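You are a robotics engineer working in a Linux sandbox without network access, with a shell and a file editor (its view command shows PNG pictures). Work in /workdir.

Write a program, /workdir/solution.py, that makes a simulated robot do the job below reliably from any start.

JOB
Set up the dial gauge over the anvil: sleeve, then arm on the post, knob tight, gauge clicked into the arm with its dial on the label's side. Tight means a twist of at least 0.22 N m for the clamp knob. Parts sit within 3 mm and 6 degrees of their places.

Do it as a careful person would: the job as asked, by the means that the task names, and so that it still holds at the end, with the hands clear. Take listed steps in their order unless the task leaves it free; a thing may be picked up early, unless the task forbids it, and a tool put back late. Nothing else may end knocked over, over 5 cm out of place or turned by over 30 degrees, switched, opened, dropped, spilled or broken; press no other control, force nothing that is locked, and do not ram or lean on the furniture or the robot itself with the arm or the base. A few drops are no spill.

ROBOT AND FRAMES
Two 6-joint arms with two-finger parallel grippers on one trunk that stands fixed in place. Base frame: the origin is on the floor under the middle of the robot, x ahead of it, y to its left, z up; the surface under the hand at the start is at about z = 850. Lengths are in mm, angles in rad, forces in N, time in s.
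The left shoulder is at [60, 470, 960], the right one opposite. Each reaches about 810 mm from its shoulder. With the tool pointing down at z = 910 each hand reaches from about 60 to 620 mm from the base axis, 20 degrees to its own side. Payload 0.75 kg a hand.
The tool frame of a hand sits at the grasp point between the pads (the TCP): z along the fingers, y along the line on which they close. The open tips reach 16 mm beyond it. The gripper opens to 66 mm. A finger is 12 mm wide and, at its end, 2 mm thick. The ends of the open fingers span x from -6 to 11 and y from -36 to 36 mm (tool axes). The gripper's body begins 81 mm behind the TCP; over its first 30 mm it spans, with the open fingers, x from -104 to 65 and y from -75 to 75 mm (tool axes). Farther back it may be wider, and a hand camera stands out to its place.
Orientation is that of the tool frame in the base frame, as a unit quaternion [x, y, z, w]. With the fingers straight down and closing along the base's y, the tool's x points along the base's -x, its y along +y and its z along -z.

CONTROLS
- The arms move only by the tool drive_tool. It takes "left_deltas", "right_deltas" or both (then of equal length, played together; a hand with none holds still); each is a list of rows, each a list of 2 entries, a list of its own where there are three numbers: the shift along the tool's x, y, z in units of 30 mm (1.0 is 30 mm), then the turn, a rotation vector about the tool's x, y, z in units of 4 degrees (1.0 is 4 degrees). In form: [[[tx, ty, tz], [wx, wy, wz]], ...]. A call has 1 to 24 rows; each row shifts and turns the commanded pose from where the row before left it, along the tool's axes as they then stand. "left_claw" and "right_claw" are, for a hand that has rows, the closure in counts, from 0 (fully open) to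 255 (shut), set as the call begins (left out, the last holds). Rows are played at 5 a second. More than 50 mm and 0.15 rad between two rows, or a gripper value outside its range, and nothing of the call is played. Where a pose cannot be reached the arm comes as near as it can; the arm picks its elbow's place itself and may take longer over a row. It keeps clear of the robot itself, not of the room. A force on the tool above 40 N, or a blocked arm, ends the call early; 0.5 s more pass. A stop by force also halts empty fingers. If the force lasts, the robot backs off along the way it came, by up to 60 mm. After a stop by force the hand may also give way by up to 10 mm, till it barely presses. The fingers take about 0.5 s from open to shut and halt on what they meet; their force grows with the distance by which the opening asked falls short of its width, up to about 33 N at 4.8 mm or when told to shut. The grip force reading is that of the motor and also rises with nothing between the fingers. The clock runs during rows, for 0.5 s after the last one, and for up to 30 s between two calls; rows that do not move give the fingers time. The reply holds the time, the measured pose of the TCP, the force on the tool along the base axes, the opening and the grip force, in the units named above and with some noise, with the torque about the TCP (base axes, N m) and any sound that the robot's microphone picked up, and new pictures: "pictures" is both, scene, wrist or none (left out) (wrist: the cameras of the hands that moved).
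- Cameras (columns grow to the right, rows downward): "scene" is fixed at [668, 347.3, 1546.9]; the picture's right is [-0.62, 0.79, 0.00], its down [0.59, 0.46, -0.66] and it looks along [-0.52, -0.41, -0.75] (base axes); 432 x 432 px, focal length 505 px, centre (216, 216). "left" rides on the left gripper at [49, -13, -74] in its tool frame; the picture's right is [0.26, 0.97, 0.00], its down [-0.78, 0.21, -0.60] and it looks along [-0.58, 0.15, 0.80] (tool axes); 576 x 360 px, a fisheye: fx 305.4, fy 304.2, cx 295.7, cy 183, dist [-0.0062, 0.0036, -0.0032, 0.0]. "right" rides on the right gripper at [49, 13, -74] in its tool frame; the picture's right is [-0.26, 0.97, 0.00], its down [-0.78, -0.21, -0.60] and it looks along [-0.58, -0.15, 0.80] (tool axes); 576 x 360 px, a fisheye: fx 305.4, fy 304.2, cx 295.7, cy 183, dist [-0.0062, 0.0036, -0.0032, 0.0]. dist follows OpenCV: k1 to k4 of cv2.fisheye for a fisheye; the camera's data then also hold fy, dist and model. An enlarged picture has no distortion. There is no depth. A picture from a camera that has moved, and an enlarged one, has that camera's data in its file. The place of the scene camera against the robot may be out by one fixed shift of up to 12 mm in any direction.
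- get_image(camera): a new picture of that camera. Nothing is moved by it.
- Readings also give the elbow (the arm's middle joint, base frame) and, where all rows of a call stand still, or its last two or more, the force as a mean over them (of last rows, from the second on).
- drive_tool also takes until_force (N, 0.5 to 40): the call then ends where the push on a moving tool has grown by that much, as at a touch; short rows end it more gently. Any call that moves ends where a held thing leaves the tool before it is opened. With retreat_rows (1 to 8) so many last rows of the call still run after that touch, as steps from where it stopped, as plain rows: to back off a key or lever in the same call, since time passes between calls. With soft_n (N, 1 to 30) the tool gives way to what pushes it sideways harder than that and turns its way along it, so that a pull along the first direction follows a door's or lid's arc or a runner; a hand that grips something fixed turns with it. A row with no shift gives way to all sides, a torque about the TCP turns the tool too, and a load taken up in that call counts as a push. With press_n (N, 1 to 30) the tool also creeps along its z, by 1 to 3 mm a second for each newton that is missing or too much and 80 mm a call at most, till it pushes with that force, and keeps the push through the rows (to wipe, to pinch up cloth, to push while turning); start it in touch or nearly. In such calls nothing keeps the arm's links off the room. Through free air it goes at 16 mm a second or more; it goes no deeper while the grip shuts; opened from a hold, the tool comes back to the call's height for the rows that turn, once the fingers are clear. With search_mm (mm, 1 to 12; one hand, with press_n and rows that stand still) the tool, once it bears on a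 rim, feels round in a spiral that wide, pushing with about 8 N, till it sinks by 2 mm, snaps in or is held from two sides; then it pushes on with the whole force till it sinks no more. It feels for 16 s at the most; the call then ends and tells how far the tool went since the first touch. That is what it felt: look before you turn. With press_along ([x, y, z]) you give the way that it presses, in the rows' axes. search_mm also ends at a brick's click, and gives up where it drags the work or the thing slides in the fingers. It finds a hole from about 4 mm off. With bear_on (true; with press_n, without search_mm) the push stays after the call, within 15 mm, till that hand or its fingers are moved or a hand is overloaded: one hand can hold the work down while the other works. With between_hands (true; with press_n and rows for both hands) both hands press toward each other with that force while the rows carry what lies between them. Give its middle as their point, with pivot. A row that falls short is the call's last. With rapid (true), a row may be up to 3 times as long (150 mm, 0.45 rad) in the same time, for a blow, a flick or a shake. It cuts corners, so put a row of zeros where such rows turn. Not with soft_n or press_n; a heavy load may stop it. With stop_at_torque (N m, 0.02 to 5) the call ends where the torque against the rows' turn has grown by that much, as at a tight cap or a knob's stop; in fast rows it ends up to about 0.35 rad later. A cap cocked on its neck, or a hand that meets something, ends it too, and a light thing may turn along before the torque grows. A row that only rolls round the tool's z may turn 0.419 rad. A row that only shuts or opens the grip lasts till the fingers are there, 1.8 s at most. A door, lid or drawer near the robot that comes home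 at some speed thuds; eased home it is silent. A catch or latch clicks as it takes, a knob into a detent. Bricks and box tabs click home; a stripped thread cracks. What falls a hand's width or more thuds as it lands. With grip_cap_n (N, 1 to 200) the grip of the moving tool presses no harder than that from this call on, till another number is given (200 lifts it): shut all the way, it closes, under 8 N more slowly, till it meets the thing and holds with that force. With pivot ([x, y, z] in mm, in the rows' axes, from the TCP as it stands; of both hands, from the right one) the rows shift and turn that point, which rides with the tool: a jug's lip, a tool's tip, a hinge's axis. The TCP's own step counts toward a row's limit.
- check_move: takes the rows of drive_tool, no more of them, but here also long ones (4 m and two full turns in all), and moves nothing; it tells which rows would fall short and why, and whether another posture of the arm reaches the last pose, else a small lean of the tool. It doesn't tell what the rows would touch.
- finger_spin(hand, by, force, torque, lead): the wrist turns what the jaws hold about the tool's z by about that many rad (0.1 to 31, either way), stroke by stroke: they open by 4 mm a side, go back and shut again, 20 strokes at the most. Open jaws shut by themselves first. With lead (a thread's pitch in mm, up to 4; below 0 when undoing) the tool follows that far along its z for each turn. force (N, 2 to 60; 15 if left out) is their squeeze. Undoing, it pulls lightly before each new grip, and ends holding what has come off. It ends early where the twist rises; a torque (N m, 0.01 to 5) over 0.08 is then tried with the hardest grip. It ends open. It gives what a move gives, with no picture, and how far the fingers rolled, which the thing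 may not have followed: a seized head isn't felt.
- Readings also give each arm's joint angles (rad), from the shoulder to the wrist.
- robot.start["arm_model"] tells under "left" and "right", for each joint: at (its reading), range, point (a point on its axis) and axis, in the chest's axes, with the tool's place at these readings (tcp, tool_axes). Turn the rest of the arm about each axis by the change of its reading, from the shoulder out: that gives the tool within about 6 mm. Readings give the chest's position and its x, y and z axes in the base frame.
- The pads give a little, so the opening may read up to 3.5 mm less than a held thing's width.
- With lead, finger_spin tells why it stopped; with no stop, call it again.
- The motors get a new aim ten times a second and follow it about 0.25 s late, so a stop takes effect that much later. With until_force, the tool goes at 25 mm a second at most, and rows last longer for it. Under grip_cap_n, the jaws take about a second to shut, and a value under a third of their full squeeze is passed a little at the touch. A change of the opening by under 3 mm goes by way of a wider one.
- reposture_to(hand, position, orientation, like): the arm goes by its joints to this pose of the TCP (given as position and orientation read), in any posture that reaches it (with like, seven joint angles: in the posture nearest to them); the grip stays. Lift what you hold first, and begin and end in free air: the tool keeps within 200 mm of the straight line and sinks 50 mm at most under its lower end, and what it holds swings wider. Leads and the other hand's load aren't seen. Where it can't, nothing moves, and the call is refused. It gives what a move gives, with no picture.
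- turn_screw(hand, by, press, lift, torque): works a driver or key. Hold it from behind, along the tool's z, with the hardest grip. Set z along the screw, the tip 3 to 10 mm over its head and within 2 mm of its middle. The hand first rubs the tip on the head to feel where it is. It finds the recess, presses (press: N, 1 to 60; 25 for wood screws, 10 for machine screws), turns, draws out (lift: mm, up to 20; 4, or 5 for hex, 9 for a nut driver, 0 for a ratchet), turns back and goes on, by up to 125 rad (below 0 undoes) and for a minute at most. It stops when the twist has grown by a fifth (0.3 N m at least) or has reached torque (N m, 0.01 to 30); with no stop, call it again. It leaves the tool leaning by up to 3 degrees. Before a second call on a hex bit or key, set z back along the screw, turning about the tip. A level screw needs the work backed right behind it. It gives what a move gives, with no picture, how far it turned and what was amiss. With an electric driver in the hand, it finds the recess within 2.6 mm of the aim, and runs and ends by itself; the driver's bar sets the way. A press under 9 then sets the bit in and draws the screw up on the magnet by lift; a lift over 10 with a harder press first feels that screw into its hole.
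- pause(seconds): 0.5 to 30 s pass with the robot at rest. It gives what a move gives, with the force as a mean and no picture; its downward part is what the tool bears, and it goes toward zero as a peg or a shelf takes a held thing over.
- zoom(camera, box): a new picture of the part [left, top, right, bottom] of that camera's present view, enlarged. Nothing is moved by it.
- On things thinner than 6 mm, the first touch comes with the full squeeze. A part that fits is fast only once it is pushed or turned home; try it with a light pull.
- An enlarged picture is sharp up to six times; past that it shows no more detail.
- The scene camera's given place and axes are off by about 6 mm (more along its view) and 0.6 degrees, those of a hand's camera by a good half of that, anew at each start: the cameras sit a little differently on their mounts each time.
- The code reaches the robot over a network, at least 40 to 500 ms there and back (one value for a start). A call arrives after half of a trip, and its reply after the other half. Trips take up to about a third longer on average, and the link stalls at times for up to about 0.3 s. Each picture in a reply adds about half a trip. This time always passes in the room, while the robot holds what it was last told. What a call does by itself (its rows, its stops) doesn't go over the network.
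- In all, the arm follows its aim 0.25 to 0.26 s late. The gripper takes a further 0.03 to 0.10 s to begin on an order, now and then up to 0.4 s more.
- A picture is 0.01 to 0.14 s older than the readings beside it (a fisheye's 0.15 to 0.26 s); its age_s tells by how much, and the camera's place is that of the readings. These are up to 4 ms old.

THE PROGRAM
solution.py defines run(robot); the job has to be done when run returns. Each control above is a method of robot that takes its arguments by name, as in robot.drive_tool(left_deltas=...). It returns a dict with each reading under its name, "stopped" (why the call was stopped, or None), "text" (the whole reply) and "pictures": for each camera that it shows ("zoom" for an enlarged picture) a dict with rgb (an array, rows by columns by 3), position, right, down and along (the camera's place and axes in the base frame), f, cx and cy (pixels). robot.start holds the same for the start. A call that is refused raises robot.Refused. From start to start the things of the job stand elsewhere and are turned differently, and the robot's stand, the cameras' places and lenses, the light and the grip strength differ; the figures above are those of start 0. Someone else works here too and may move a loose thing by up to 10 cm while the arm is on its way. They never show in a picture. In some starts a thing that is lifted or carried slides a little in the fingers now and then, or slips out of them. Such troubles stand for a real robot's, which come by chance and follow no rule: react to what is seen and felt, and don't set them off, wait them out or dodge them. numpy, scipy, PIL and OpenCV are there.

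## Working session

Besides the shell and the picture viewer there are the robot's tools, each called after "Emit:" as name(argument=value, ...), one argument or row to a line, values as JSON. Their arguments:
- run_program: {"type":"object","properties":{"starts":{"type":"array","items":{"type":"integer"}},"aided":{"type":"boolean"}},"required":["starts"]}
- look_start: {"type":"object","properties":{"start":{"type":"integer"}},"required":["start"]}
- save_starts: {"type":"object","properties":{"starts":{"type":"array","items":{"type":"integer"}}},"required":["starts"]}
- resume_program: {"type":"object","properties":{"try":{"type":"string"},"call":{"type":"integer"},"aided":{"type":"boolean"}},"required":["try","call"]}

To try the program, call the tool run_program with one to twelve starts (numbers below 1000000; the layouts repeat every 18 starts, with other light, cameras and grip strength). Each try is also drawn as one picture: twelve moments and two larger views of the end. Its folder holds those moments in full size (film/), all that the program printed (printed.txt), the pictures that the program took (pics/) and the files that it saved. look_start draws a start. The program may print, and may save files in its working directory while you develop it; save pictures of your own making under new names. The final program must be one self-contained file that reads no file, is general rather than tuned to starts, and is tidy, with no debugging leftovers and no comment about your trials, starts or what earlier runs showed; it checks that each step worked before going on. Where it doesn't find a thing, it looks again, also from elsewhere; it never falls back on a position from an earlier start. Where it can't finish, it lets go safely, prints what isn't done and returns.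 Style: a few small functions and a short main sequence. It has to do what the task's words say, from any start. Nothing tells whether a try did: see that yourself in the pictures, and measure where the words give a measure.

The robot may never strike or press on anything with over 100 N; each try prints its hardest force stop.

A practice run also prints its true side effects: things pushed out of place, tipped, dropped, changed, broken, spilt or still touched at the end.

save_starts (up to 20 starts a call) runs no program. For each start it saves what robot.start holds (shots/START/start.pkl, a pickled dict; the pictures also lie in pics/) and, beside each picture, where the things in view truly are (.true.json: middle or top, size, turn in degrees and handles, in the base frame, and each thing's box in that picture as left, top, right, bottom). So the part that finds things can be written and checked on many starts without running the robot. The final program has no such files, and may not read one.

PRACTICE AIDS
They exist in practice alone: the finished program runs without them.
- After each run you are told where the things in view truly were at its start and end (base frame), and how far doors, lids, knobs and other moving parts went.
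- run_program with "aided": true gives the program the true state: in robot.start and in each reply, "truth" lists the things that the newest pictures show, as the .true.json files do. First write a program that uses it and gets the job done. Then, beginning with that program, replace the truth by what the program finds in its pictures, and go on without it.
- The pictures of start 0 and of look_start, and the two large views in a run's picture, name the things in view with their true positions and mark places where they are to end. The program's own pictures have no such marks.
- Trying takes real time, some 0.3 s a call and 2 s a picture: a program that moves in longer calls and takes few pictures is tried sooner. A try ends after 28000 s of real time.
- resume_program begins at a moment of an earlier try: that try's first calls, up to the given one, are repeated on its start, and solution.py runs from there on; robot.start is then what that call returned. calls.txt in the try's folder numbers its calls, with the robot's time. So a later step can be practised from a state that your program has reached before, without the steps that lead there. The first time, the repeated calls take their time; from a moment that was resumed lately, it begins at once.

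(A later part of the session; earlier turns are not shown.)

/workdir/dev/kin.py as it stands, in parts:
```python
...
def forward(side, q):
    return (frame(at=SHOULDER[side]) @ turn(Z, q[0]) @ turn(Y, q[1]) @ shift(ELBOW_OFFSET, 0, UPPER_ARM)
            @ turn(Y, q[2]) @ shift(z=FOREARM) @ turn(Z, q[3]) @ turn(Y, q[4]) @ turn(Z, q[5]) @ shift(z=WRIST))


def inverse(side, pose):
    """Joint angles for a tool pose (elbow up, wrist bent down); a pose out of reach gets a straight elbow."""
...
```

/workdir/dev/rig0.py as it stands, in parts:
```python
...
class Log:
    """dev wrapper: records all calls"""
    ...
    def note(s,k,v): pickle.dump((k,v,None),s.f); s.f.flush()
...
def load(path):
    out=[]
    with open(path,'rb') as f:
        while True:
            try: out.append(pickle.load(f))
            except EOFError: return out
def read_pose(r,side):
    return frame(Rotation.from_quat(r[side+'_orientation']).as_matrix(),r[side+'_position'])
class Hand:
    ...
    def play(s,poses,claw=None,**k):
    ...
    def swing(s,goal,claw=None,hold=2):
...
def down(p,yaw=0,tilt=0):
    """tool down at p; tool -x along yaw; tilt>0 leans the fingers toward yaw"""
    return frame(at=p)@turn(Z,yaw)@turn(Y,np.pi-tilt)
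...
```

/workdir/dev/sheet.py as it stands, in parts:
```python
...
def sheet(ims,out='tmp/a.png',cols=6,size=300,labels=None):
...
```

```bash
cd /workdir; cat dev/kin.py dev/vis.py
```

```text
import numpy as np
from scipy.spatial.transform import Rotation

# ---------------------------------------------------------------- frames

X, Y, Z = np.eye(3)


def unit(v):
    return v / np.maximum(np.linalg.norm(v, axis=-1, keepdims=True), 1e-12)


def frame(rot=np.eye(3), at=(0, 0, 0)):
    t = np.eye(4)
    t[:3, :3], t[:3, 3] = rot, at
    return t


def shift(x=0.0, y=0.0, z=0.0):
    return frame(at=(x, y, z))


def turn(axis, angle):
    c, s = np.cos(angle), np.sin(angle)
    x, y, z = axis
    return frame(c * np.eye(3) + s * np.array([[0, -z, y], [z, 0, -x], [-y, x, 0]])
                 + (1 - c) * np.outer(axis, axis))


def inv(t):
    return frame(t[:3, :3].T, -t[:3, :3].T @ t[:3, 3])


def apply(t, points):
    return np.asarray(points, float) @ t[:3, :3].T + t[:3, 3]


def motion(step):
    """The frame of a shift and a rotation vector (six numbers)."""
    return frame(Rotation.from_rotvec(step[3:]).as_matrix(), step[:3])


def step_of(t):
    return np.r_[t[:3, 3], Rotation.from_matrix(t[:3, :3]).as_rotvec()]


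def wrap(angle):
    return (angle + np.pi) % (2 * np.pi) - np.pi


def yaw_of(t):
    return np.arctan2(t[1, 0], t[0, 0])


# ---------------------------------------------------------------- arm kinematics

SHOULDER = {"left": np.array([60.0, 470, 960]), "right": np.array([60.0, -470, 960])}
ELBOW_OFFSET, UPPER_ARM, FOREARM, WRIST = 59.55, 300.0, 300.0, 199.75
JOINT_LOW = np.array([-3.0, -1.7, 0.40, -2.9, -1.75, -2.95])
JOINT_HIGH = np.array([3.0, 1.18, 2.9, 2.9, 2.13, 2.95])


def forward(side, q):
    return (frame(at=SHOULDER[side]) @ turn(Z, q[0]) @ turn(Y, q[1]) @ shift(ELBOW_OFFSET, 0, UPPER_ARM)
            @ turn(Y, q[2]) @ shift(z=FOREARM) @ turn(Z, q[3]) @ turn(Y, q[4]) @ turn(Z, q[5]) @ shift(z=WRIST))


def inverse(side, pose):
    """Joint angles for a tool pose (elbow up, wrist bent down); a pose out of reach gets a straight elbow."""
    w = pose[:3, 3] - WRIST * pose[:3, 2] - SHOULDER[side]
    upper, lean = np.hypot(ELBOW_OFFSET, UPPER_ARM), np.arctan2(ELBOW_OFFSET, UPPER_ARM)
    bend = np.arccos(np.clip((w @ w - upper ** 2 - FOREARM ** 2) / (2 * upper * FOREARM), -1, 1))
    waist = np.arctan2(w[1], w[0])
    lift = (np.arctan2(np.hypot(w[0], w[1]), w[2]) - lean
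            - np.arctan2(FOREARM * np.sin(bend), upper + FOREARM * np.cos(bend)))
    r = (turn(Z, waist) @ turn(Y, lift + lean + bend))[:3, :3].T @ pose[:3, :3]
    return np.array([waist, lift, bend + lean, np.arctan2(r[1, 2], r[0, 2]),
                     np.arccos(np.clip(r[2, 2], -1, 1)), np.arctan2(r[2, 1], -r[2, 0])])


def joint_margin(side, pose):
    q = inverse(side, pose)
    return min((q - JOINT_LOW).min(), (JOINT_HIGH - q).min(), q[4] - 0.25)
import cv2
from scipy.spatial import ConvexHull
from kin import *

# ---------------------------------------------------------------- shapes

# Each finish: brightness and yellowness against the bench top (log ratios), and how far its brightness can be trusted.
FINISH = {"bench": (0.0, 0.0, 0.35), "dark": (-1.3, 0.0, 0.3), "hole": (-1.8, 0.0, 0.5), "steel": (-0.2, 0.0, 0.55),
          "white": (0.1, 0.0, 0.2), "yellow": (-0.6, 1.2, 0.5), "blue": (-0.7, -0.7, 0.4), "wood": (-0.4, 0.6, 0.4)}


def edge_points(edges, place):
    """Points along edges (two ends, two face normals, whether the faces blend), with what their edge has."""
    p, q, f, g, smooth = (np.array(v) for v in zip(*edges))
    counts = np.maximum(1, (np.linalg.norm(q - p, axis=1) / 1.5 + 0.37).astype(int))
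    k = np.repeat(np.arange(len(p)), counts)
    share = np.concatenate([(np.arange(n) + 0.5) / n for n in counts])
    rot = place[:3, :3].T
    return apply(place, p[k] + share[:, None] * (q - p)[k]), unit(q - p)[k] @ rot, np.stack([f, g], 1)[k] @ rot, smooth[k]


class Solid:
    """A prism along the z of its place, perhaps with a chamfered hole: points on its edges, and what it hides."""

    def __init__(self, outline, low, high, finish, place=np.eye(4), hole=None, chamfer=0.0):
        self.low, self.high, self.finish, self.local = low, high, FINISH[finish], inv(place)
        loops = [np.asarray(outline, float)] + ([] if hole is None else [np.asarray(hole, float)[::-1]])
        self.corners = np.vstack(loops)
        self.sides = np.vstack([np.roll(loop, -1, 0) - loop for loop in loops])
        edges = []
        for loop, sunk in zip(loops, (0, chamfer)):
            a = np.c_[loop, np.zeros(len(loop))]
            b = np.roll(a, -1, 0)
            normals = unit(np.cross(b - a, Z))
            mouth = a.mean(0) + (a - a.mean(0)) * (1 + sunk / abs((a[0] - a.mean(0)) @ normals[0])) + high * Z
            for i, n in enumerate(normals):
                edges.append((a[i] + (high - sunk) * Z, b[i] + (high - sunk) * Z, n, Z, False))
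                if sunk:
                    edges.append((mouth[i - 1], mouth[i], Z, Z, False))
                if high - low > 1:
                    edges.append((a[i] + low * Z, b[i] + low * Z, n, -Z, False))
                    edges.append((a[i] + low * Z, a[i] + (high - sunk) * Z, n, normals[i - 1], n @ normals[i - 1] > 0.5))
        self.points, self.tangents, self.faces, self.smooth = edge_points(edges, place)

    def entry(self, eye, rays):
        """Where along each ray it enters the solid (inf for a miss)."""
        eye, rays = apply(self.local, eye), rays @ self.local[:3, :3].T + 1e-9
        to, across = self.corners - eye[:2], self.sides[:, ::-1] * (1, -1)
        rate = rays[:, :2] @ across.T
        wall = (to * across).sum(1) / rate
        share = (np.outer(rays[:, 1], to[:, 0]) - np.outer(rays[:, 0], to[:, 1])) / rate
        crossed, height = (share >= 0) & (share < 1), eye[2] + wall * rays[:, 2:]
        cap = (np.where(rays[:, 2] < 0, self.high, self.low) - eye[2]) / rays[:, 2]
        on_cap = ((crossed & (wall > cap[:, None])).sum(1) % 2 == 1) & (cap > 0)
        on_wall = crossed & (wall > 0) & (height > self.low) & (height < self.high)
        return np.minimum(np.where(on_cap, cap, np.inf), np.where(on_wall, wall, np.inf).min(1))


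class Lump:
    """The convex hull of some points, to be used like a Solid."""

    def __init__(self, corners, finish):
        hull, self.finish = ConvexHull(corners), FINISH[finish]
        self.planes = hull.equations
        edges = [(*hull.points[np.intersect1d(hull.simplices[i], hull.simplices[j])], self.planes[i, :3], self.planes[j, :3], True)
                 for i, near in enumerate(hull.neighbors) for j in near if i < j and self.planes[i, :3] @ self.planes[j, :3] < 0.999]
        self.points, self.tangents, self.faces, self.smooth = edge_points(edges, np.eye(4))

    def entry(self, eye, rays):
        rate = rays @ self.planes[:, :3].T + 1e-12
        t = -(self.planes[:, :3] @ eye + self.planes[:, 3]) / rate
        first = np.where(rate < 0, t, -np.inf).max(1)
        return np.where((first > 0) & (first < np.where(rate > 0, t, np.inf).min(1)), first, np.inf)


def circle(radius, x=0.0, y=0.0, lobes=0, depth=0.0):
    n = 70 if radius > 10 else 36
    a = np.arange(n) * 2 * np.pi / n
    r = radius - depth * (1 - np.cos(lobes * a)) / 2
    return np.c_[x + r * np.cos(a), y + r * np.sin(a)]


def rectangle(x0, x1, y0, y1):
    return [(x0, y0), (x1, y0), (x1, y1), (x0, y1)]


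class Shape:
    def __init__(self, *solids):
        self.solids = solids
        for name in ("points", "tangents", "faces", "smooth"):
            setattr(self, name, np.concatenate([getattr(s, name) for s in solids]))


# ---------------------------------------------------------------- pictures

class View:
    """An enlarged picture with its camera."""

    def __init__(self, picture):
        self.rgb = picture["rgb"]
        axes = np.column_stack([picture["right"], picture["down"], picture["along"]])
        self.pose = frame(Rotation.from_matrix(axes).as_matrix(), picture["position"])
        self.f, self.centre = picture["f"], np.array([picture["cx"], picture["cy"]]) - 0.5
        r, g, b = self.rgb.astype(np.float32).transpose(2, 0, 1) + 12
        light = (r + g + b) / 3
        self.tone = np.dstack([light, (r + g) / 2 - b]) / cv2.GaussianBlur(light, (0, 0), 25)[..., None]
        self.blurred = {}

    def project(self, points):
        return self.centre + self.f * points[..., :2] / np.maximum(points[..., 2:], 1e-3)

    def rays(self, pixels):
        return np.concatenate([(pixels - self.centre) / self.f, np.ones(pixels.shape[:-1] + (1,))], -1)

    def holds(self, pixels, rim=3):
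        return ((pixels > rim) & (pixels < np.array(self.rgb.shape[1::-1]) - 1 - rim)).all(-1)

    def sample(self, pixels, blur):
        if blur not in self.blurred:
            self.blurred[blur] = cv2.GaussianBlur(self.tone, (0, 0), blur)
        p = pixels.astype(np.float32)
        return cv2.remap(self.blurred[blur], p[..., 0], p[..., 1], cv2.INTER_LINEAR, borderMode=cv2.BORDER_REPLICATE)


def first_hits(things, rays):
    """For rays from the camera: the depth, the finish and the number of the first of the things that each meets."""
    depth, finish = np.full(len(rays), np.inf), np.tile(FINISH["bench"], (len(rays), 1))
    which = np.full(len(rays), -1)
    for k, (shape, pose) in enumerate(things):
        eye, turned = inv(pose)[:3, 3], rays @ pose[:3, :3]
        for solid in shape.solids:
            t = solid.entry(eye, turned)
            nearer = t < depth
            depth[nearer], finish[nearer], which[nearer] = t[nearer], solid.finish, k
    return depth, finish, which


class Edges:
    """The edge points of a shape that a view shows, and the step in tone to be expected at each."""

    def __init__(self, view, shape, pose, others=(), most=500):
        facing = np.einsum("nij,nj->ni", shape.faces, unit(inv(pose)[:3, 3] - shape.points)) > 0
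        points = apply(pose, shape.points)
        keep = np.flatnonzero(np.where(shape.smooth, facing[:, 0] != facing[:, 1], facing.any(1))
                              & (points[:, 2] > 15) & view.holds(view.project(points)))
        keep = keep[np.linspace(0, len(keep) - 1, min(most, len(keep))).astype(int)]
        self.view, self.points, self.tangents = view, shape.points[keep], shape.tangents[keep]
        points, pixels, normals = self.placed(pose)
        rays = view.rays(np.vstack([pixels + 1.5 * normals, pixels - 1.5 * normals]))
        depth, finish, _ = (v.reshape(2, len(keep), *v.shape[1:]) for v in first_hits([(shape, pose), *others], rays))
        seen = depth.min(0) > points[:, 2] - 1.0 - 12 * points[:, 2] / view.f
        if others:
            rays = view.rays(np.vstack([pixels + k * normals for k in (-8, 8)]))
            seen &= first_hits(others, rays)[0].reshape(2, -1).min(0) > points[:, 2]
        step = finish[0, :, :2] - finish[1, :, :2]
        step[np.abs(step[:, 0]) < finish[:, :, 2].sum(0), 0] = 0
        step[:, 0] *= np.where(step[:, 1] == 0, 1, 0.3)
        self.points, self.tangents, self.step = self.points[seen], self.tangents[seen], unit(step[seen])
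        self.signed = self.step.any(1)

    def placed(self, pose):
        points = apply(pose, self.points)
        pixels = self.view.project(points)
        along = unit(self.view.project(points + 0.1 * self.tangents @ pose[:3, :3].T) - pixels)
        return points, pixels, np.c_[along[:, 1], -along[:, 0]]

    def strength(self, pixels, normals, reach):
        """How well the picture shows each expected step, at places up to reach pixels to either side."""
        stride = max(0.5, reach / 10)
        offsets = np.arange(-round(reach / stride) - 2, round(reach / stride) + 3) * stride
        tone = self.view.sample(pixels[:, None] + offsets[:, None] * normals[:, None], max(0.9, 0.8 * stride))
        slope = (tone[:, 2:] - tone[:, :-2]) * max(1.0, 0.9 / stride)
        signed = np.maximum((slope * self.step[:, None]).sum(2), 0)
        return offsets[1:-1], np.where(self.signed[:, None], signed, np.abs(slope[..., 0]))

    def match(self, pose, reach):
        """For each point: how far off the picture's edge lies, its weight, and how a change of pose moves the point."""
        points, pixels, normals = self.placed(pose)
        offsets, strength = self.strength(pixels, normals, reach)
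        before, peak, after = strength[:, :-2], strength[:, 1:-1], strength[:, 2:]
        merit = np.where((peak >= before) & (peak > after), np.sqrt(peak), 0) * np.exp(-0.7 * (offsets[1:-1] / reach) ** 2)
        at = np.arange(len(points)), merit.argmax(1)
        bend = np.minimum(before[at] - 2 * peak[at] + after[at], -1e-9)
        off = offsets[1:-1][at[1]] + np.clip((before[at] - after[at]) / bend / 2, -0.5, 0.5) * (offsets[1] - offsets[0])
        weight = np.clip(peak[at] / 0.12 - 0.15, 0, 1) * (merit[at] > 0) * np.where(self.signed, 1, 0.5)
        pull = np.c_[normals, -(normals * points[:, :2]).sum(1) / points[:, 2]] * self.view.f / points[:, 2:]
        pull = pull @ pose[:3, :3]
        return off, weight, np.c_[pull, np.cross(self.points, pull)]


def fit(view, shape, guess, spread, others=(), reaches=(12, 8, 5, 3, 2), start=None):
    """The pose of a shape in the camera's frame, drawn to the picture's edges, and the share of them that fits."""
    pose, prior = guess if start is None else start, np.diag(1 / np.asarray(spread, float) ** 2)
    for reach in reaches:
        edges = Edges(view, shape, pose, others)
        if len(edges.points) < 15:
            return pose, 0.0
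        for _ in range(3):
            off, weight, jacobian = edges.match(pose, reach)
            change, away = np.zeros(6), step_of(inv(guess) @ pose)
            for width in (1.0, 0.5, 0.3):
                w = weight / (1 + ((off - jacobian @ change) / (width * reach)) ** 2) ** 2 / (1 + reach ** 2 / 4)
                change = np.linalg.solve(jacobian.T @ (w[:, None] * jacobian) + prior, jacobian.T @ (w * off) - prior @ away)
            pose = pose @ motion(change)
    off, weight, _ = edges.match(pose, 3)
    return pose, (weight * np.exp(-(off / 1.5) ** 2)).sum() / np.where(edges.signed, 1, 0.5).sum()


def vote(tone, pixels, normals, step, span):
    """The mean response of a set of edge points at every shift of up to span pixels."""
    pad = span + int(np.abs(pixels - np.clip(pixels, 0, np.array(tone.shape[1::-1]) - 1)).max()) + 2
    dy, dx = (np.pad(np.nan_to_num(g), ((pad, pad), (pad, pad), (0, 0))).transpose(2, 0, 1).copy()
              for g in np.gradient(cv2.GaussianBlur(tone, (0, 0), 1.0), axis=(0, 1)))
    scale = 1 / (np.sqrt((dx ** 2 + dy ** 2).sum(0)) + 0.04)
    slopes = np.concatenate([dx, dy]) * scale
    total = 0
    for (u, v), n, s in zip(np.rint(pixels).astype(int) + pad - span, normals, step):
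        window = slopes[:, v:v + 2 * span + 1, u:u + 2 * span + 1]
        response = np.tensordot(np.outer(n, s if s.any() else (1, 0)).ravel().astype(np.float32), window, 1)
        total = total + (np.maximum(response, 0) ** 2 if s.any() else 0.5 * response ** 2)
    return total / np.where(step.any(1), 1, 0.5).sum()


def locate(view, shape, guess, spread, others=(), angle=0.12, twists=(0,)):
    """As fit, for a guess that may be off by the given angle as the camera sees it."""
    size = np.ptp(view.project(apply(guess, shape.points)), axis=0).max()
    shrink = float(np.clip(size / 70, 2, 6))
    tone = cv2.resize(view.tone, None, fx=1 / shrink, fy=1 / shrink, interpolation=cv2.INTER_AREA)
    span, starts = int(min(angle * view.f, 300) / shrink) + 1, []
    for twist in twists:
        pose = guess @ turn(Z, twist)
        edges = Edges(view, shape, pose, others, most=160)
        if len(edges.points) < 15:
            continue
        points, pixels, normals = edges.placed(pose)
        votes = vote(tone, (pixels + 0.5) / shrink - 0.5, normals, edges.step, span)
        for _ in range(2):
            v, u = np.unravel_index(votes.argmax(), votes.shape)
            middle = points.mean(0)
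            moved = view.rays(view.project(middle) + (np.array([u, v]) - span) * shrink) * middle[2]
            starts.append((votes[v, u], shift(*(moved - middle)) @ pose))
            votes[max(v - 3, 0):v + 4, max(u - 3, 0):u + 4] = 0
    starts.sort(key=lambda s: -s[0])
    fits = [fit(view, shape, pose, spread, others, (18, 12, 8, 5, 3, 2)) for _, pose in starts[:3]]
    return max(fits, key=lambda f: f[1], default=(guess, 0.0))
```

```bash
cd /workdir; cat dev/models0.py dev/rig0.py dev/draw.py dev/sheet.py
```

```text
from vis import *
ACROSS=turn(Y,-np.pi/2)  # prism axis z -> -x
def stand(p):
    return Shape(Solid(rectangle(-42,42,-62,62),0,p['h'],'dark'),
      Solid(rectangle(-p['pw'],p['pw'],p['py']-p['pw'],p['py']+p['pw']),p['h'],p['pt'],'steel'),
      Solid(circle(p['sr'],0,p['py']),p['pt'],p['st'],'steel'),
      Solid(circle(p['ar'],0,p['ay']),p['at']-0.9,p['at'],'steel'),
      Solid(rectangle(p['l0'],p['l1'],-p['lw'],p['lw']),42,42.2,'white',ACROSS))
def arm(p):
    return Shape(Solid(rectangle(-p['b0'],p['b1'],-16,16),0,p['H'],'blue',hole=rectangle(-p['q'],p['q'],-p['q'],p['q']),chamfer=p['c']),Solid(rectangle(p['b1'],99-p['b0'],-p['w'],p['w']),p['h0'],p['h'],'blue',hole=circle(p['rh'],p['d'])),
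      Solid(circle(p['r1'],p['d']),p['h'],p['h']+.1,'yellow',hole=circle(p['r0'],p['d'])))
def sleeve(p):
    return Shape(Solid(circle(17),0,p['h'],'yellow',hole=circle(p['r']),chamfer=p['c']))
def knob(p):
    return Shape(Solid(circle(17,lobes=7,depth=p['d']),p['h0'],p['h1'],'dark'),Solid(circle(p['r']),0,p['h0'],'dark'))
def gauge(p):
    # origin dial centre on the stem axis, z up (stem down), dial toward -x
    return Shape(Solid(circle(p['rb']),-p['back'],p['bz'],'steel',ACROSS),Solid(circle(28),p['bz'],p['f'],'dark',ACROSS),Solid(circle(p['rd']),p['f'],p['f']+.2,'white',ACROSS),
      Solid(circle(p['rc']),-p['c'],-26,'steel'),Solid(circle(4),-p['s'],-p['c'],'steel'),Solid(circle(p['rp']),-p['t'],-p['s'],'steel'),Solid(circle(p['rt']),26,p['top'],'steel'))
def rest(p):
    return Shape(Solid(rectangle(-32,32,-32,32),0,52,'wood'),Solid(circle(p['r']),52,52.1,'hole'))
M={'gauge stand':(stand,dict(h=36.1,pw=8.6,py=37,pt=91,sr=4,st=104.1,ar=16,ay=-33,at=42,l0=8,l1=26,lw=46.1)),
 'gauge arm':(arm,dict(b0=16,b1=30,w=10.7,h=17,h0=0,H=18,q=9,c=1.6,rh=4.2,r1=8.5,r0=5.6,d=70)),
 'height sleeve':(sleeve,dict(h=34.7,r=12.5,c=1.5)),
 'clamp knob':(knob,dict(d=2.5,h0=13,h1=26,r=11)),
 'dial gauge':(gauge,dict(rb=27,back=10,bz=7,f=11,rd=25,rc=7,c=32,s=54.2,rp=2,t=77,rt=4,top=34)),
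 'gauge rest':(rest,dict(r=4.5))}
def true_pose(t):
    n=t['name']; c=np.array(t['centre']); y=np.radians(t['yaw'])
    if n=='gauge stand': return frame(at=c-[0,0,52])@turn(Z,y+np.pi/2)
    if n=='gauge arm': return frame(at=c-[0,0,9])@turn(Z,y)@shift(-33.5)
    if n=='dial gauge':
        if t['tilt']<30: return frame(at=c)@turn(Z,y+np.pi/2)@shift(z=21.5)
        return frame(at=c)@turn(Z,y+np.pi/2)@turn(Y,np.pi/2)@shift(z=21.5)
    return frame(at=[c[0],c[1],850])@turn(Z,y)
import pickle, numpy as np
from kin import *
class Log:
    """dev wrapper: records all calls"""
    def __init__(s,robot):
        s.robot=robot; s.start=robot.start; s.Refused=robot.Refused; s.f=open('log.pkl','wb'); pickle.dump(('start',{},robot.start),s.f); s.n=0
    def note(s,k,v): pickle.dump((k,v,None),s.f); s.f.flush()
    def __getattr__(s,n):
        def call(**k):
            r=getattr(s.robot,n)(**k); s.n+=1
            pickle.dump((n,k,r),s.f); s.f.flush(); return r
        return call
def load(path):
    out=[]
    with open(path,'rb') as f:
        while True:
            try: out.append(pickle.load(f))
            except EOFError: return out
def read_pose(r,side):
    return frame(Rotation.from_quat(r[side+'_orientation']).as_matrix(),r[side+'_position'])
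class Hand:
    def __init__(s,robot,side):
        s.robot,s.side=robot,side; s.r=robot.start; s.cmd=read_pose(s.r,side)
    @property
    def pose(s): return read_pose(s.r,s.side)
    def play(s,poses,claw=None,**k):
        for i in range(0,len(poses),24):
            rows=[]
            for p in poses[i:i+24]:
                d=step_of(inv(s.cmd)@p); rows.append([(d[:3]/30).tolist(),(d[3:]/np.radians(4)).tolist()]); s.cmd=p
            a={s.side+'_deltas':rows}
            if claw is not None: a[s.side+'_claw']=claw
            s.r=s.robot.drive_tool(**a,**k)
            if s.r['stopped']:
                s.cmd=s.pose; return s.r['stopped']
    def swing(s,goal,claw=None,hold=2):
        a,b=inverse(s.side,s.cmd),inverse(s.side,goal)
        assert joint_margin(s.side,goal)>0,(s.side,b)
        n=1
        while True:
            ps=[forward(s.side,a+(b-a)*t) for t in np.linspace(0,1,n+1)]
            d=np.array([step_of(inv(p)@q) for p,q in zip(ps,ps[1:])])
            if np.linalg.norm(d[:,:3],axis=1).max()<30 and np.linalg.norm(d[:,3:],axis=1).max()<0.13: break
            n+=1
        return s.play(ps[1:]+[goal]*hold,claw)
    def line(s,goal,step=15,claw=None,hold=1,**k):
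        d=step_of(inv(s.cmd)@goal); n=int(max(np.linalg.norm(d[:3])/step,np.linalg.norm(d[3:])/0.1))+1
        return s.play([s.cmd@motion(d*t) for t in np.linspace(0,1,n+1)[1:]]+[goal]*hold,claw,**k)
def down(p,yaw=0,tilt=0):
    """tool down at p; tool -x along yaw; tilt>0 leans the fingers toward yaw"""
    return frame(at=p)@turn(Z,yaw)@turn(Y,np.pi-tilt)
def fisheye_px(side,pose,pts):
    sg=1 if side=='left' else -1
    R=np.array([[0.26*sg,0.97,0],[-0.78,0.21*sg,-0.6],[-0.58,0.15*sg,0.8]])
    d=(apply(inv(pose),pts)-[49,-13*sg,-74])@R.T
    rr=np.hypot(d[:,0],d[:,1]); th=np.arctan2(rr,d[:,2])
    return d[:,:2]*(th/np.maximum(rr,1e-9))[:,None]*305+[295.7,183]
def zoom_at(h,c,rad):
    pts=np.array(c)+rad*np.r_[np.eye(3),-np.eye(3)]
    u=fisheye_px(h.side,h.pose,pts); lo=u.min(0)-15; hi=u.max(0)+15
    box=[int(np.clip(lo[0],0,570)),int(np.clip(lo[1],0,350)),int(np.clip(hi[0],6,576)),int(np.clip(hi[1],6,360))]
    h.r=h.robot.zoom(camera=h.side,box=box); return h.r['pictures']['zoom']
from vis import *
from sheet import sheet
def overlay(view,things,others=(),scale=2):
    im=cv2.resize(view.rgb[...,::-1],None,fx=scale,fy=scale,interpolation=cv2.INTER_CUBIC).copy()
    for k,(s,p) in enumerate(things):
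        e=Edges(view,s,p,[t for j,t in enumerate(things) if j!=k]+list(others),most=3000)
        if not len(e.points): continue
        _,u,_=e.placed(p)
        for q,sg in zip(u,e.signed): cv2.circle(im,tuple((((q+0.5)*scale-0.5)*16).astype(int)),int(16*scale*0.6),(0,255,0) if sg else (255,0,255),-1,cv2.LINE_AA,4)
    return im
import sys,cv2,numpy as np,glob
def sheet(ims,out='tmp/a.png',cols=6,size=300,labels=None):
    t=[]
    for k,i in enumerate(ims):
        s=size/max(i.shape[:2]); i=cv2.resize(i,None,fx=s,fy=s,interpolation=cv2.INTER_AREA if s<1 else cv2.INTER_CUBIC)
        i=np.pad(i[:size,:size],((0,max(0,size-i.shape[0])),(0,max(0,size-i.shape[1])),(0,0))).copy()
        cv2.putText(i,str(labels[k] if labels else k),(4,16),0,0.5,(0,255,0),1); t.append(i)
    cols=min(cols,len(t))
    while len(t)%cols: t.append(t[0]*0)
    cv2.imwrite(out,np.vstack([np.hstack(t[i:i+cols]) for i in range(0,len(t),cols)]))
if __name__=='__main__':
    f=sorted(glob.glob(sys.argv[1]+'/pics/*zoom.png'))
    sel=eval(sys.argv[2]) if len(sys.argv)>2 else range(len(f))
    sel=[i for i in sel if i<len(f)]
    sheet([cv2.imread(f[i]) for i in sel],cols=int(sys.argv[3]) if len(sys.argv)>3 else 6,size=int(sys.argv[4]) if len(sys.argv)>4 else 300,labels=list(sel))
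```

```bash
cd /workdir; cat > dev/v1.py <<'E'
import sys; sys.path.insert(0,'/workdir/dev')
from rig0 import *; from sheet import *
ims=[];lab=[]
for s in eval(sys.argv[1]):
    L=load(f'runs/007_start{s}/log.pkl')
    for n,k,r in L:
        if n=='zoom': ims.append(r['pictures']['zoom']['rgb'][...,::-1].copy()); lab.append(f"{s} {k['camera']}")
sheet(ims,cols=5,size=380,labels=lab)
E
python3 dev/v1.py '[0,3,14,16]'; cat dev/fing.py dev/err1.py
```

```text
import sys,time,glob,pickle; sys.path.insert(0,'/workdir/dev')
from draw import *
from rig0 import load,read_pose
from scipy.spatial import cKDTree
np.set_printoptions(precision=2,suppress=True,linewidth=200)
def fingers(p,w):
    c=np.array([(x,y,z) for z,xs,t in [(16,(p['x0'],p['x1']),p['t0']),(-14,(p['X0'],p['X1']),p['t1'])] for x in xs for y in (0,t)],float)
    c[4:,1]+=p['in']
    return Shape(*[Lump((c+[0,w/2,0])*[1,s,1],'dark') for s in (1,-1)])
def undist(pic,f=450,n=576):
    u=np.stack(np.meshgrid(np.arange(n),np.arange(n)),-1)+.5; d=(u-n/2)/f; r=np.linalg.norm(d,axis=-1); th=np.arctan(r); k=pic['dist']
    td=th*(1+k[0]*th**2+k[1]*th**4+k[2]*th**6); m=d*(td/r)[...,None]*[pic['f'],pic['fy']]+[pic['cx']-.5,pic['cy']-.5]
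    return {**pic,'rgb':cv2.remap(pic['rgb'],m[...,0].astype('f'),m[...,1].astype('f'),cv2.INTER_CUBIC),'f':f,'cx':n/2,'cy':n/2}
G=[]
for d in sorted(glob.glob('runs/006*')):
    L=load(d+'/log.pkl'); g={}
    for i,(n,k,r) in enumerate(L):
        if n=='fingers':
            w=L[i-1][2][k+'_width']; v=View(L[i+1][2]['pictures']['zoom']); st=L[0][2]
            if w>10: g.setdefault(k,[inv(View(st['pictures'][k]).pose)@read_pose(st,k),[]])[1].append((v,w))
    G+=list(g.values())
nz=len(G)
for i in range(18):
    st=pickle.load(open(f'shots/{i}/start.pkl','rb'))
    for k in ('left','right'):
        v=View(undist(st['pictures'][k])); G.append([inv(v.pose)@read_pose(st,k),[(v,66)]])
p={'x0':-5,'x1':5,'t0':2,'X0':-7,'X1':14,'t1':17,'in':0}; p0=dict(p); keys=list(p); sp=np.array([2,2,2,.005,.005,.005])
Q=[locate(g[1][0][0],fingers(p,66),g[0],sp,angle=.06)[0] for g in G]
for reach in (16,16,12,12,8,8,6,6,4,4,3,3):
    H=np.eye(len(keys))*.05; b=np.array([p0[k]-p[k] for k in keys])*.05; st=[]
    for gi,(g0,vs) in enumerate(G):
        A=np.diag(1/sp**2); a=-step_of(inv(g0)@Q[gi])/sp**2; B=0
        for v,wd in vs:
            sh=fingers(p,wd); tree=cKDTree(sh.points); D=np.array([(lambda s2: (s2.points[cKDTree(s2.points).query(sh.points)[1]]-sh.points)/1e-4)(fingers({**p,k:p[k]+1e-4},wd)) for k in keys]); D[np.abs(D)>5]=0
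            e=Edges(v,sh,Q[gi]); off,w,J=e.match(Q[gi],reach); w=w/(1+(off/(.4*reach))**2)**2/3*(e.points[:,2]>-13.9)*(1 if gi<nz else .3)
            Jp=np.einsum('knj,nj->nk',D[:,tree.query(e.points)[1]],J[:,:3])
            A=A+J.T@(w[:,None]*J); a=a+J.T@(w*off); B=B+J.T@(w[:,None]*Jp); H+=Jp.T@(w[:,None]*Jp); b+=Jp.T@(w*off)
        Ai=np.linalg.inv(A); H-=B.T@Ai@B; b-=B.T@Ai@a; st.append((Ai,a,B))
    dp=np.linalg.solve(H,b); p={k:p[k]+d for k,d in zip(keys,dp)}
    for gi,(Ai,a,B) in enumerate(st): Q[gi]=Q[gi]@motion(Ai@(a-B@dp))
print({k:round(float(x),2) for k,x in p.items()},np.sqrt(np.diag(np.linalg.inv(H))))
E=np.array([step_of(inv(g[0])@q) for g,q in zip(G,Q)])*[1,1,1,57,57,57]
print(E[:nz]); print(E[nz::2].mean(0),E[nz+1::2].mean(0),E[nz:].std(0),np.abs(E).max(0))
sheet([overlay(v,[(fingers(p,w),q)]) for g,q in list(zip(G,Q))[:3] for v,w in g[1]],cols=3,size=500)
import sys,pickle; sys.path.insert(0,'/workdir/dev')
from rig0 import *
from scipy.optimize import least_squares
np.set_printoptions(precision=1,suppress=True,linewidth=200)
res=pickle.load(open('tmp/ba.pkl','rb'))
MOUNT={s:inv(read_pose(d,s))@__import__('vis').View(d['pictures'][s]).pose for s in ('left','right') for d in [pickle.load(open('shots/11/start.pkl','rb'))]}
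D={'left':[],'right':[]}
for name in ['gauge stand','gauge rest','gauge arm','dial gauge','height sleeve']:
  for s,r,q,tp,cam in res[name]:
    if s=='scene': continue
    mount=MOUNT[s]; P=cam@inv(mount); true=tp@inv(q)@inv(mount); j=inverse(s,P)
    w=Rotation.from_matrix(true[:3,:3]@P[:3,:3].T).as_rotvec()
    print(name[:11].ljust(11),s[0],np.degrees(j),'dp',true[:3,3]-P[:3,3],'w',np.degrees(w),'tool',np.degrees(P[:3,:3].T@w))
    if name in('gauge stand','gauge rest','gauge arm'): D[s].append((j,true,name))
print(mount.round(4).tolist())
for s in ['right']:
    def f(x): 
        out=[]
        for j,true,n in D[s]:
            e=step_of(inv(forward(s,j+x[:6])@shift(*x[6:9]))@true); out.append(np.r_[e[:3],np.degrees(e[3:])*2]*(1 if n=='gauge stand' else .3))
        return np.r_[np.ravel(out),x[6:9]*.1]
    o=least_squares(f,np.zeros(9)); print(np.degrees(o.x[:6]),o.x[6:]); print(o.fun[:-3].reshape(-1,6)/[1,1,1,2,2,2])
```

View /workdir/tmp/a.png

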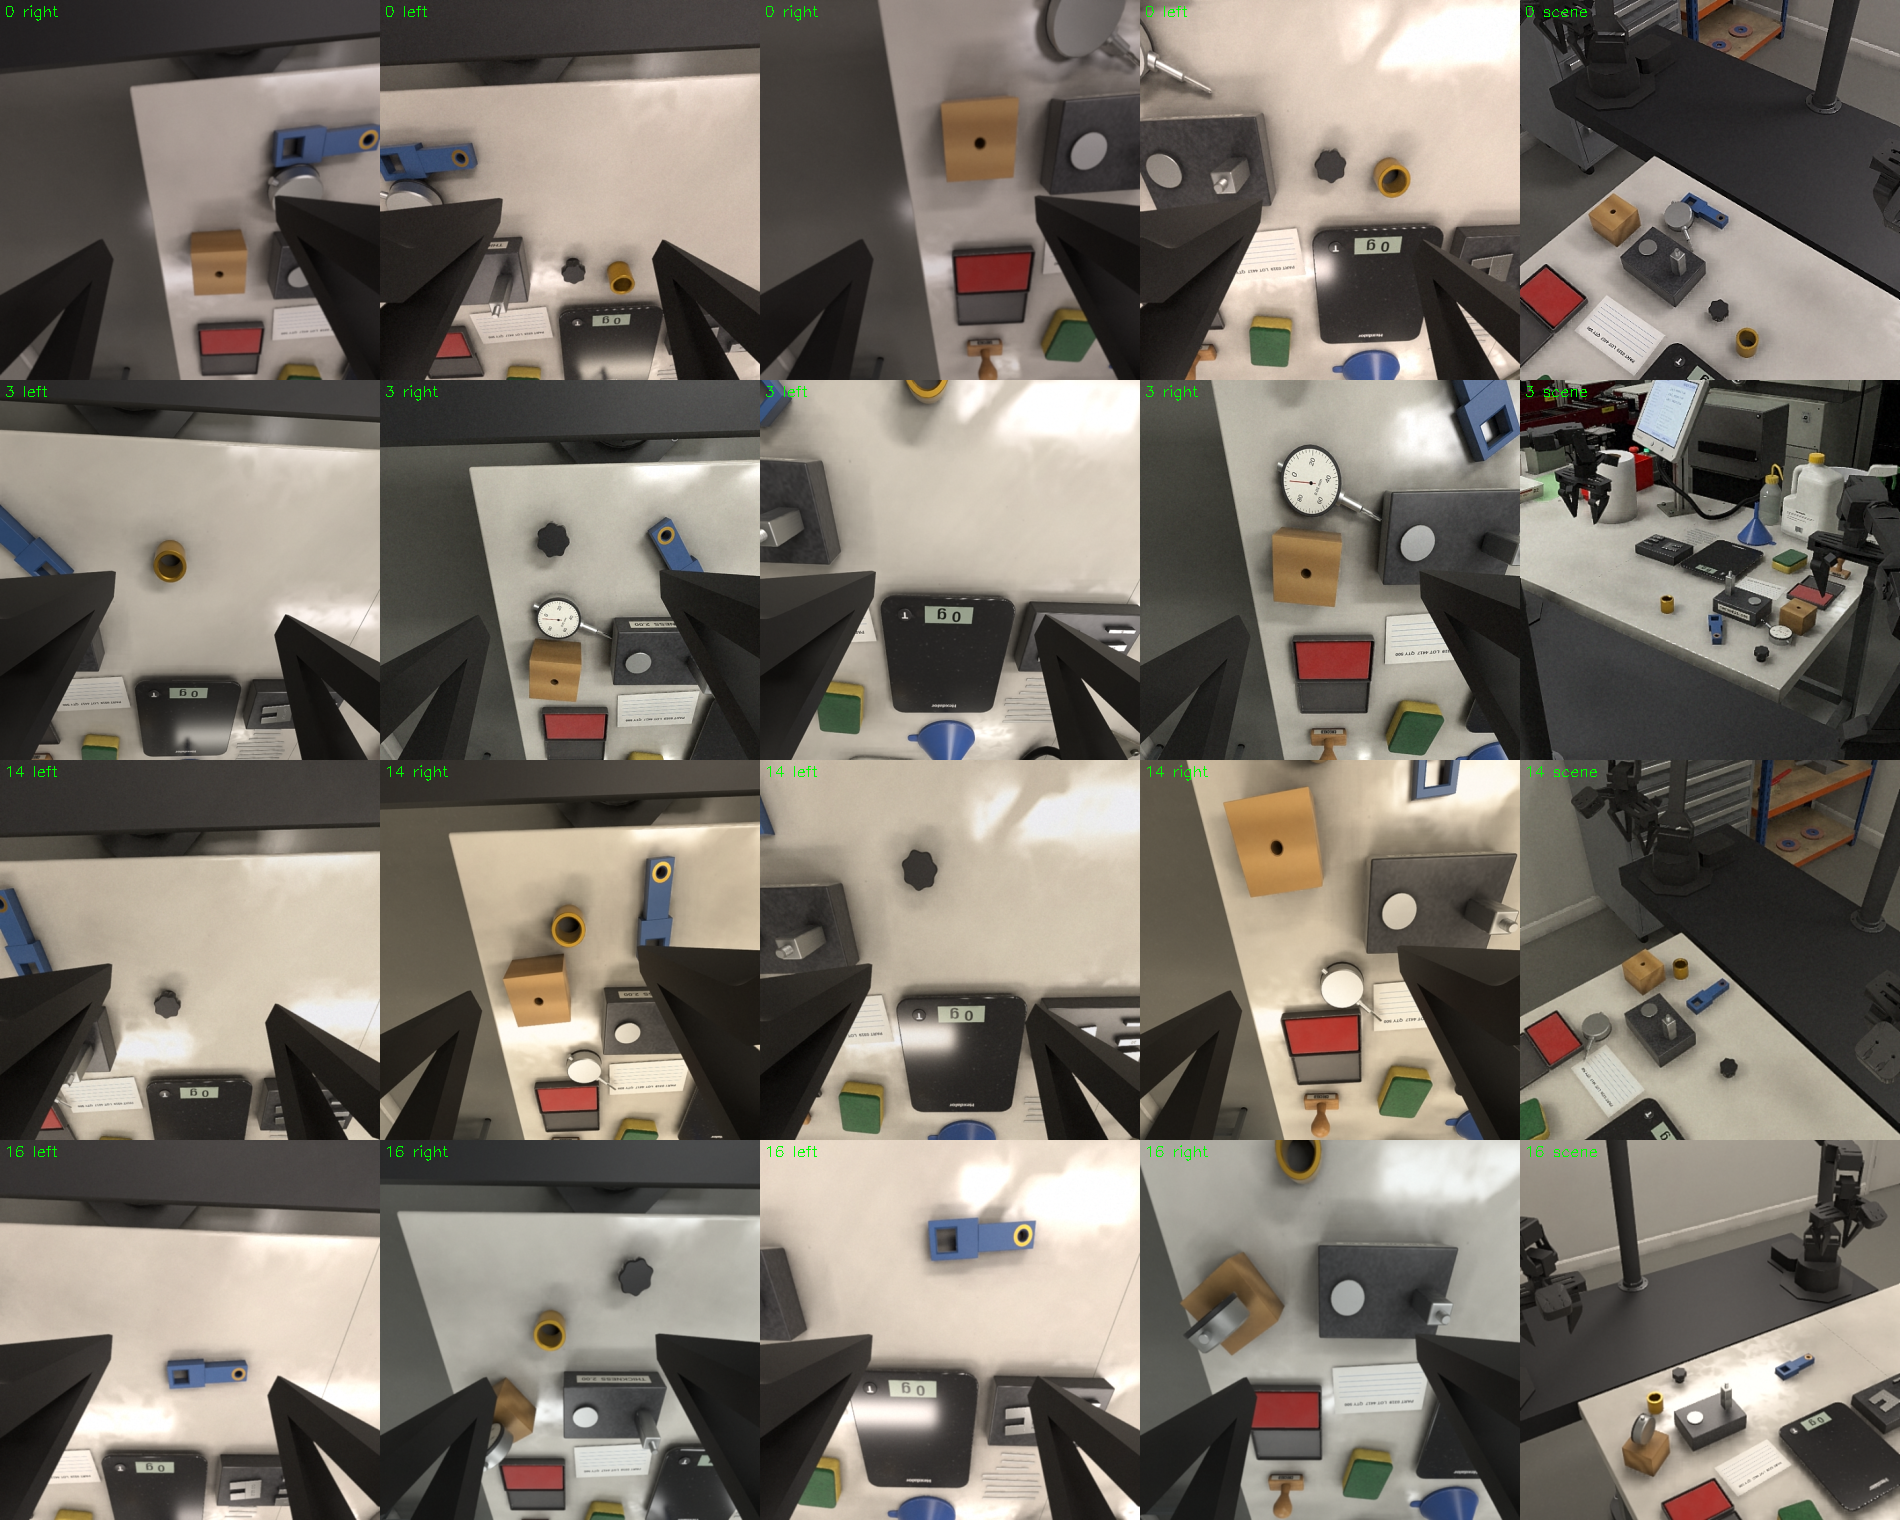

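```bash
cd /workdir; cat > solution.py <<'E'
import sys; sys.path.insert(0,'/workdir/dev')
from rig0 import *
def run(robot):
    robot=Log(robot)
    H={s:Hand(robot,s) for s in ('left','right')}
    for s in H: H[s].swing(down([250,330*(1 if s=='left' else -1),1080],0))
    for s in H:
        sg=1 if s=='left' else -1; h=H[s]
        for p,yaw,tilt in [((300,sg*250,1010),0,0),((300,sg*50,1010),-sg*1.0,0),((405,sg*40,1010),-sg*.9,.25),((450,sg*200,1010),0,.9)]:
            g=down(p,yaw,tilt); h.swing(g); q=inverse(s,g)
            for pat in ([1,1,1,1,1,1],[1,-1,1,-1,-1,1]):
              for d in (1,-1):
                cur=inverse(s,h.cmd); a=q-d*np.radians(1.5)*np.array(pat); b=q+d*np.radians(.7)*np.array(pat)
                h.play([forward(s,(cur+a)/2)]+[forward(s,a)]*2+[forward(s,a+(b-a)*t) for t in (.25,.5,.75,1)])
                robot.note('probe',(s,b,d*np.array(pat),np.array(h.r[s+'_joint angles']),0))
            r=robot.pause(seconds=1); robot.note('probe',(s,b,d*np.array(pat),np.array(r[s+'_joint angles']),1))
            r=robot.pause(seconds=4); robot.note('probe',(s,b,d*np.array(pat),np.array(r[s+'_joint angles']),5))
        h.swing(down([250,330*sg,1080],0))
E
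cat > dev/fr1.py <<'E'
import sys,glob; sys.path.insert(0,'/workdir/dev')
from rig0 import *
np.set_printoptions(precision=2,suppress=True,linewidth=200)
for d in sorted(glob.glob(sys.argv[1])):
    L=load(d+'/log.pkl'); print(d)
    P=[(k,L[i-1][2]) for i,(n,k,r) in enumerate(L) if n=='probe']
    for i in range(0,len(P),6):
        s=P[i][0][0]
        E=[np.degrees(k[1]-inverse(s,read_pose(r,s))) for k,r in P[i:i+6]]
        print(s[0],np.degrees(P[i][0][1]).round(),'g',(E[0]+E[1])/2,'f',(E[0]-E[1])/2,'| f2',(E[2]-E[3])/2*P[i+2][0][2],'creep',(E[3]-E[5])*P[i+3][0][2],'1s',np.abs(E[3]-E[4]).max().round(2))
E
```

```text
(no output)
```

Emit:
run_program(
  starts=[11,2,7],
)

```text
start 11: the program ran to its end; ended at 146 s after 60 calls; force stops 0; side effects: none; picture: runs/008_start11/film.png
truly, at the start (base frame, mm): height sleeve middle [427.0, 196.0, 867.0], turned 167.0 degrees; gauge arm middle [268.0, -18.0, 859.0], turned 88.0 degrees; clamp knob middle [319.0, -136.0, 863.0], turned 53.0 degrees; dial gauge middle [374.0, 37.0, 860.0], turned -102.0 degrees; gauge stand middle [405.0, -85.0, 902.0], turned -90.0 degrees; gauge rest middle [390.0, -220.0, 876.0], turned -90.0 degrees; parts scale tare button middle [514.0, 45.0, 869.0], slid to -0.0 (shut 0.0, open 2.0); gap gauge middle [550.0, 248.0, 882.0], turned -82.0 degrees; gauge block middle [520.0, 320.0, 884.0], turned -90.0 degrees; granite surface plate middle [550.0, 280.0, 865.0], turned -90.0 degrees; gauge block middle [547.0, 320.0, 884.0], turned -87.0 degrees; lot card middle [535.0, -65.0, 851.0], turned -86.0 degrees; gauge block middle [574.0, 320.0, 884.0], turned -84.0 degrees; parts scale middle [600.0, 100.0, 859.0], turned -90.0 degrees; ink pad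 middle [600.0, -200.0, 858.0], turned -90.0 degrees; short shim middle [645.0, 264.0, 851.0], turned -93.0 degrees
truly, at the end (base frame, mm): height sleeve middle [427.0, 196.0, 867.0], turned 167.0 degrees; gauge arm middle [268.0, -18.0, 859.0], turned 88.0 degrees; clamp knob middle [319.0, -136.0, 863.0], turned 53.0 degrees; dial gauge middle [374.0, 37.0, 860.0], turned -102.0 degrees; gauge rest middle [390.0, -220.0, 876.0], turned -90.0 degrees; gauge block middle [520.0, 320.0, 884.0], turned -90.0 degrees; gauge stand middle [405.0, -85.0, 902.0], turned -90.0 degrees; gauge block middle [547.0, 320.0, 884.0], turned -87.0 degrees; gap gauge middle [550.0, 248.0, 882.0], turned -82.0 degrees; granite surface plate middle [550.0, 280.0, 865.0], turned -90.0 degrees; gauge block middle [574.0, 320.0, 884.0], turned -84.0 degrees; ink pad middle [600.0, -200.0, 858.0], turned -90.0 degrees; parts scale tare button middle [514.0, 45.0, 869.0], slid to -0.0 (shut 0.0, open 2.0)
truly, parts that move: parts scale tare button slides from 0 (shut) to 2 (open) mm: -0 at the start, -0 to -0 on the way, -0 at the end

start 2: the program ran to its end; ended at 144 s after 60 calls; force stops 0; side effects: none; picture: runs/008_start2/film.png
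truly, at the start (base frame, mm): height sleeve middle [304.0, 110.0, 867.0], turned -25.0 degrees; gauge arm middle [285.0, 21.0, 859.0], turned 20.0 degrees; clamp knob middle [261.0, -82.0, 863.0], turned -175.0 degrees; dial gauge middle [330.0, -111.0, 860.0], turned -179.0 degrees; gauge stand middle [405.0, -85.0, 902.0], turned -90.0 degrees; gauge rest middle [390.0, -220.0, 876.0], turned -90.0 degrees; parts scale tare button middle [514.0, 45.0, 869.0], slid to -0.0 (shut 0.0, open 2.0); lot card middle [535.0, -65.0, 851.0], turned -86.0 degrees; gap gauge middle [550.0, 248.0, 882.0], turned -82.0 degrees; parts scale middle [600.0, 100.0, 859.0], turned -90.0 degrees; granite surface plate middle [550.0, 280.0, 865.0], turned -90.0 degrees; ink pad middle [600.0, -200.0, 858.0], turned -90.0 degrees; gauge block middle [574.0, 320.0, 884.0], turned -84.0 degrees
truly, at the end (base frame, mm): height sleeve middle [304.0, 110.0, 867.0], turned -25.0 degrees; gauge arm middle [285.0, 21.0, 859.0], turned 20.0 degrees; clamp knob middle [261.0, -82.0, 863.0], turned -175.0 degrees; dial gauge middle [330.0, -111.0, 860.0], turned -179.0 degrees; gauge rest middle [390.0, -220.0, 876.0], turned -90.0 degrees; gauge stand middle [405.0, -85.0, 902.0], turned -90.0 degrees; gap gauge middle [550.0, 248.0, 882.0], turned -82.0 degrees; granite surface plate middle [550.0, 280.0, 865.0], turned -90.0 degrees; gauge block middle [574.0, 320.0, 884.0], turned -84.0 degrees; ink pad middle [600.0, -200.0, 858.0], turned -90.0 degrees; parts scale tare button middle [514.0, 45.0, 869.0], slid to -0.0 (shut 0.0, open 2.0)
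truly, parts that move: parts scale tare button slides from 0 (shut) to 2 (open) mm: -0 at the start, -0 to -0 on the way, -0 at the end

start 7: the program ran to its end; ended at 148 s after 60 calls; force stops 0; side effects: none; picture: runs/008_start7/film.png
truly, at the start (base frame, mm): height sleeve middle [354.0, 181.0, 867.0], turned -174.0 degrees; gauge arm middle [297.0, 1.0, 859.0], turned 87.0 degrees; clamp knob middle [284.0, -133.0, 863.0], turned 158.0 degrees; dial gauge middle [266.0, 93.0, 860.0], turned 108.0 degrees; gauge rest middle [402.0, -134.0, 876.0], turned -114.0 degrees; gauge stand middle [405.0, 15.0, 902.0], turned -90.0 degrees; parts scale tare button middle [514.0, 145.0, 869.0], slid to -0.0 (shut 0.0, open 2.0); lot card middle [535.0, 35.0, 851.0], turned -86.0 degrees; ink pad middle [600.0, -100.0, 858.0], turned -90.0 degrees; parts scale middle [600.0, 200.0, 859.0], turned -90.0 degrees; gap gauge middle [550.0, 348.0, 882.0], turned -82.0 degrees; granite surface plate middle [550.0, 380.0, 865.0], turned -90.0 degrees
truly, at the end (base frame, mm): height sleeve middle [354.0, 181.0, 867.0], turned -174.0 degrees; gauge arm middle [297.0, 1.0, 859.0], turned 87.0 degrees; clamp knob middle [284.0, -133.0, 863.0], turned 158.0 degrees; dial gauge middle [266.0, 93.0, 860.0], turned 108.0 degrees; gauge rest middle [402.0, -134.0, 876.0], turned -114.0 degrees; gap gauge middle [550.0, 348.0, 882.0], turned -82.0 degrees; granite surface plate middle [550.0, 380.0, 865.0], turned -90.0 degrees; parts scale tare button middle [514.0, 145.0, 869.0], slid to -0.0 (shut 0.0, open 2.0); gauge stand middle [405.0, 15.0, 902.0], turned -90.0 degrees; parts scale middle [600.0, 200.0, 859.0], turned -90.0 degrees
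truly, parts that move: parts scale tare button slides from 0 (shut) to 2 (open) mm: -0 at the start, -0 to -0 on the way, -0 at the end
```

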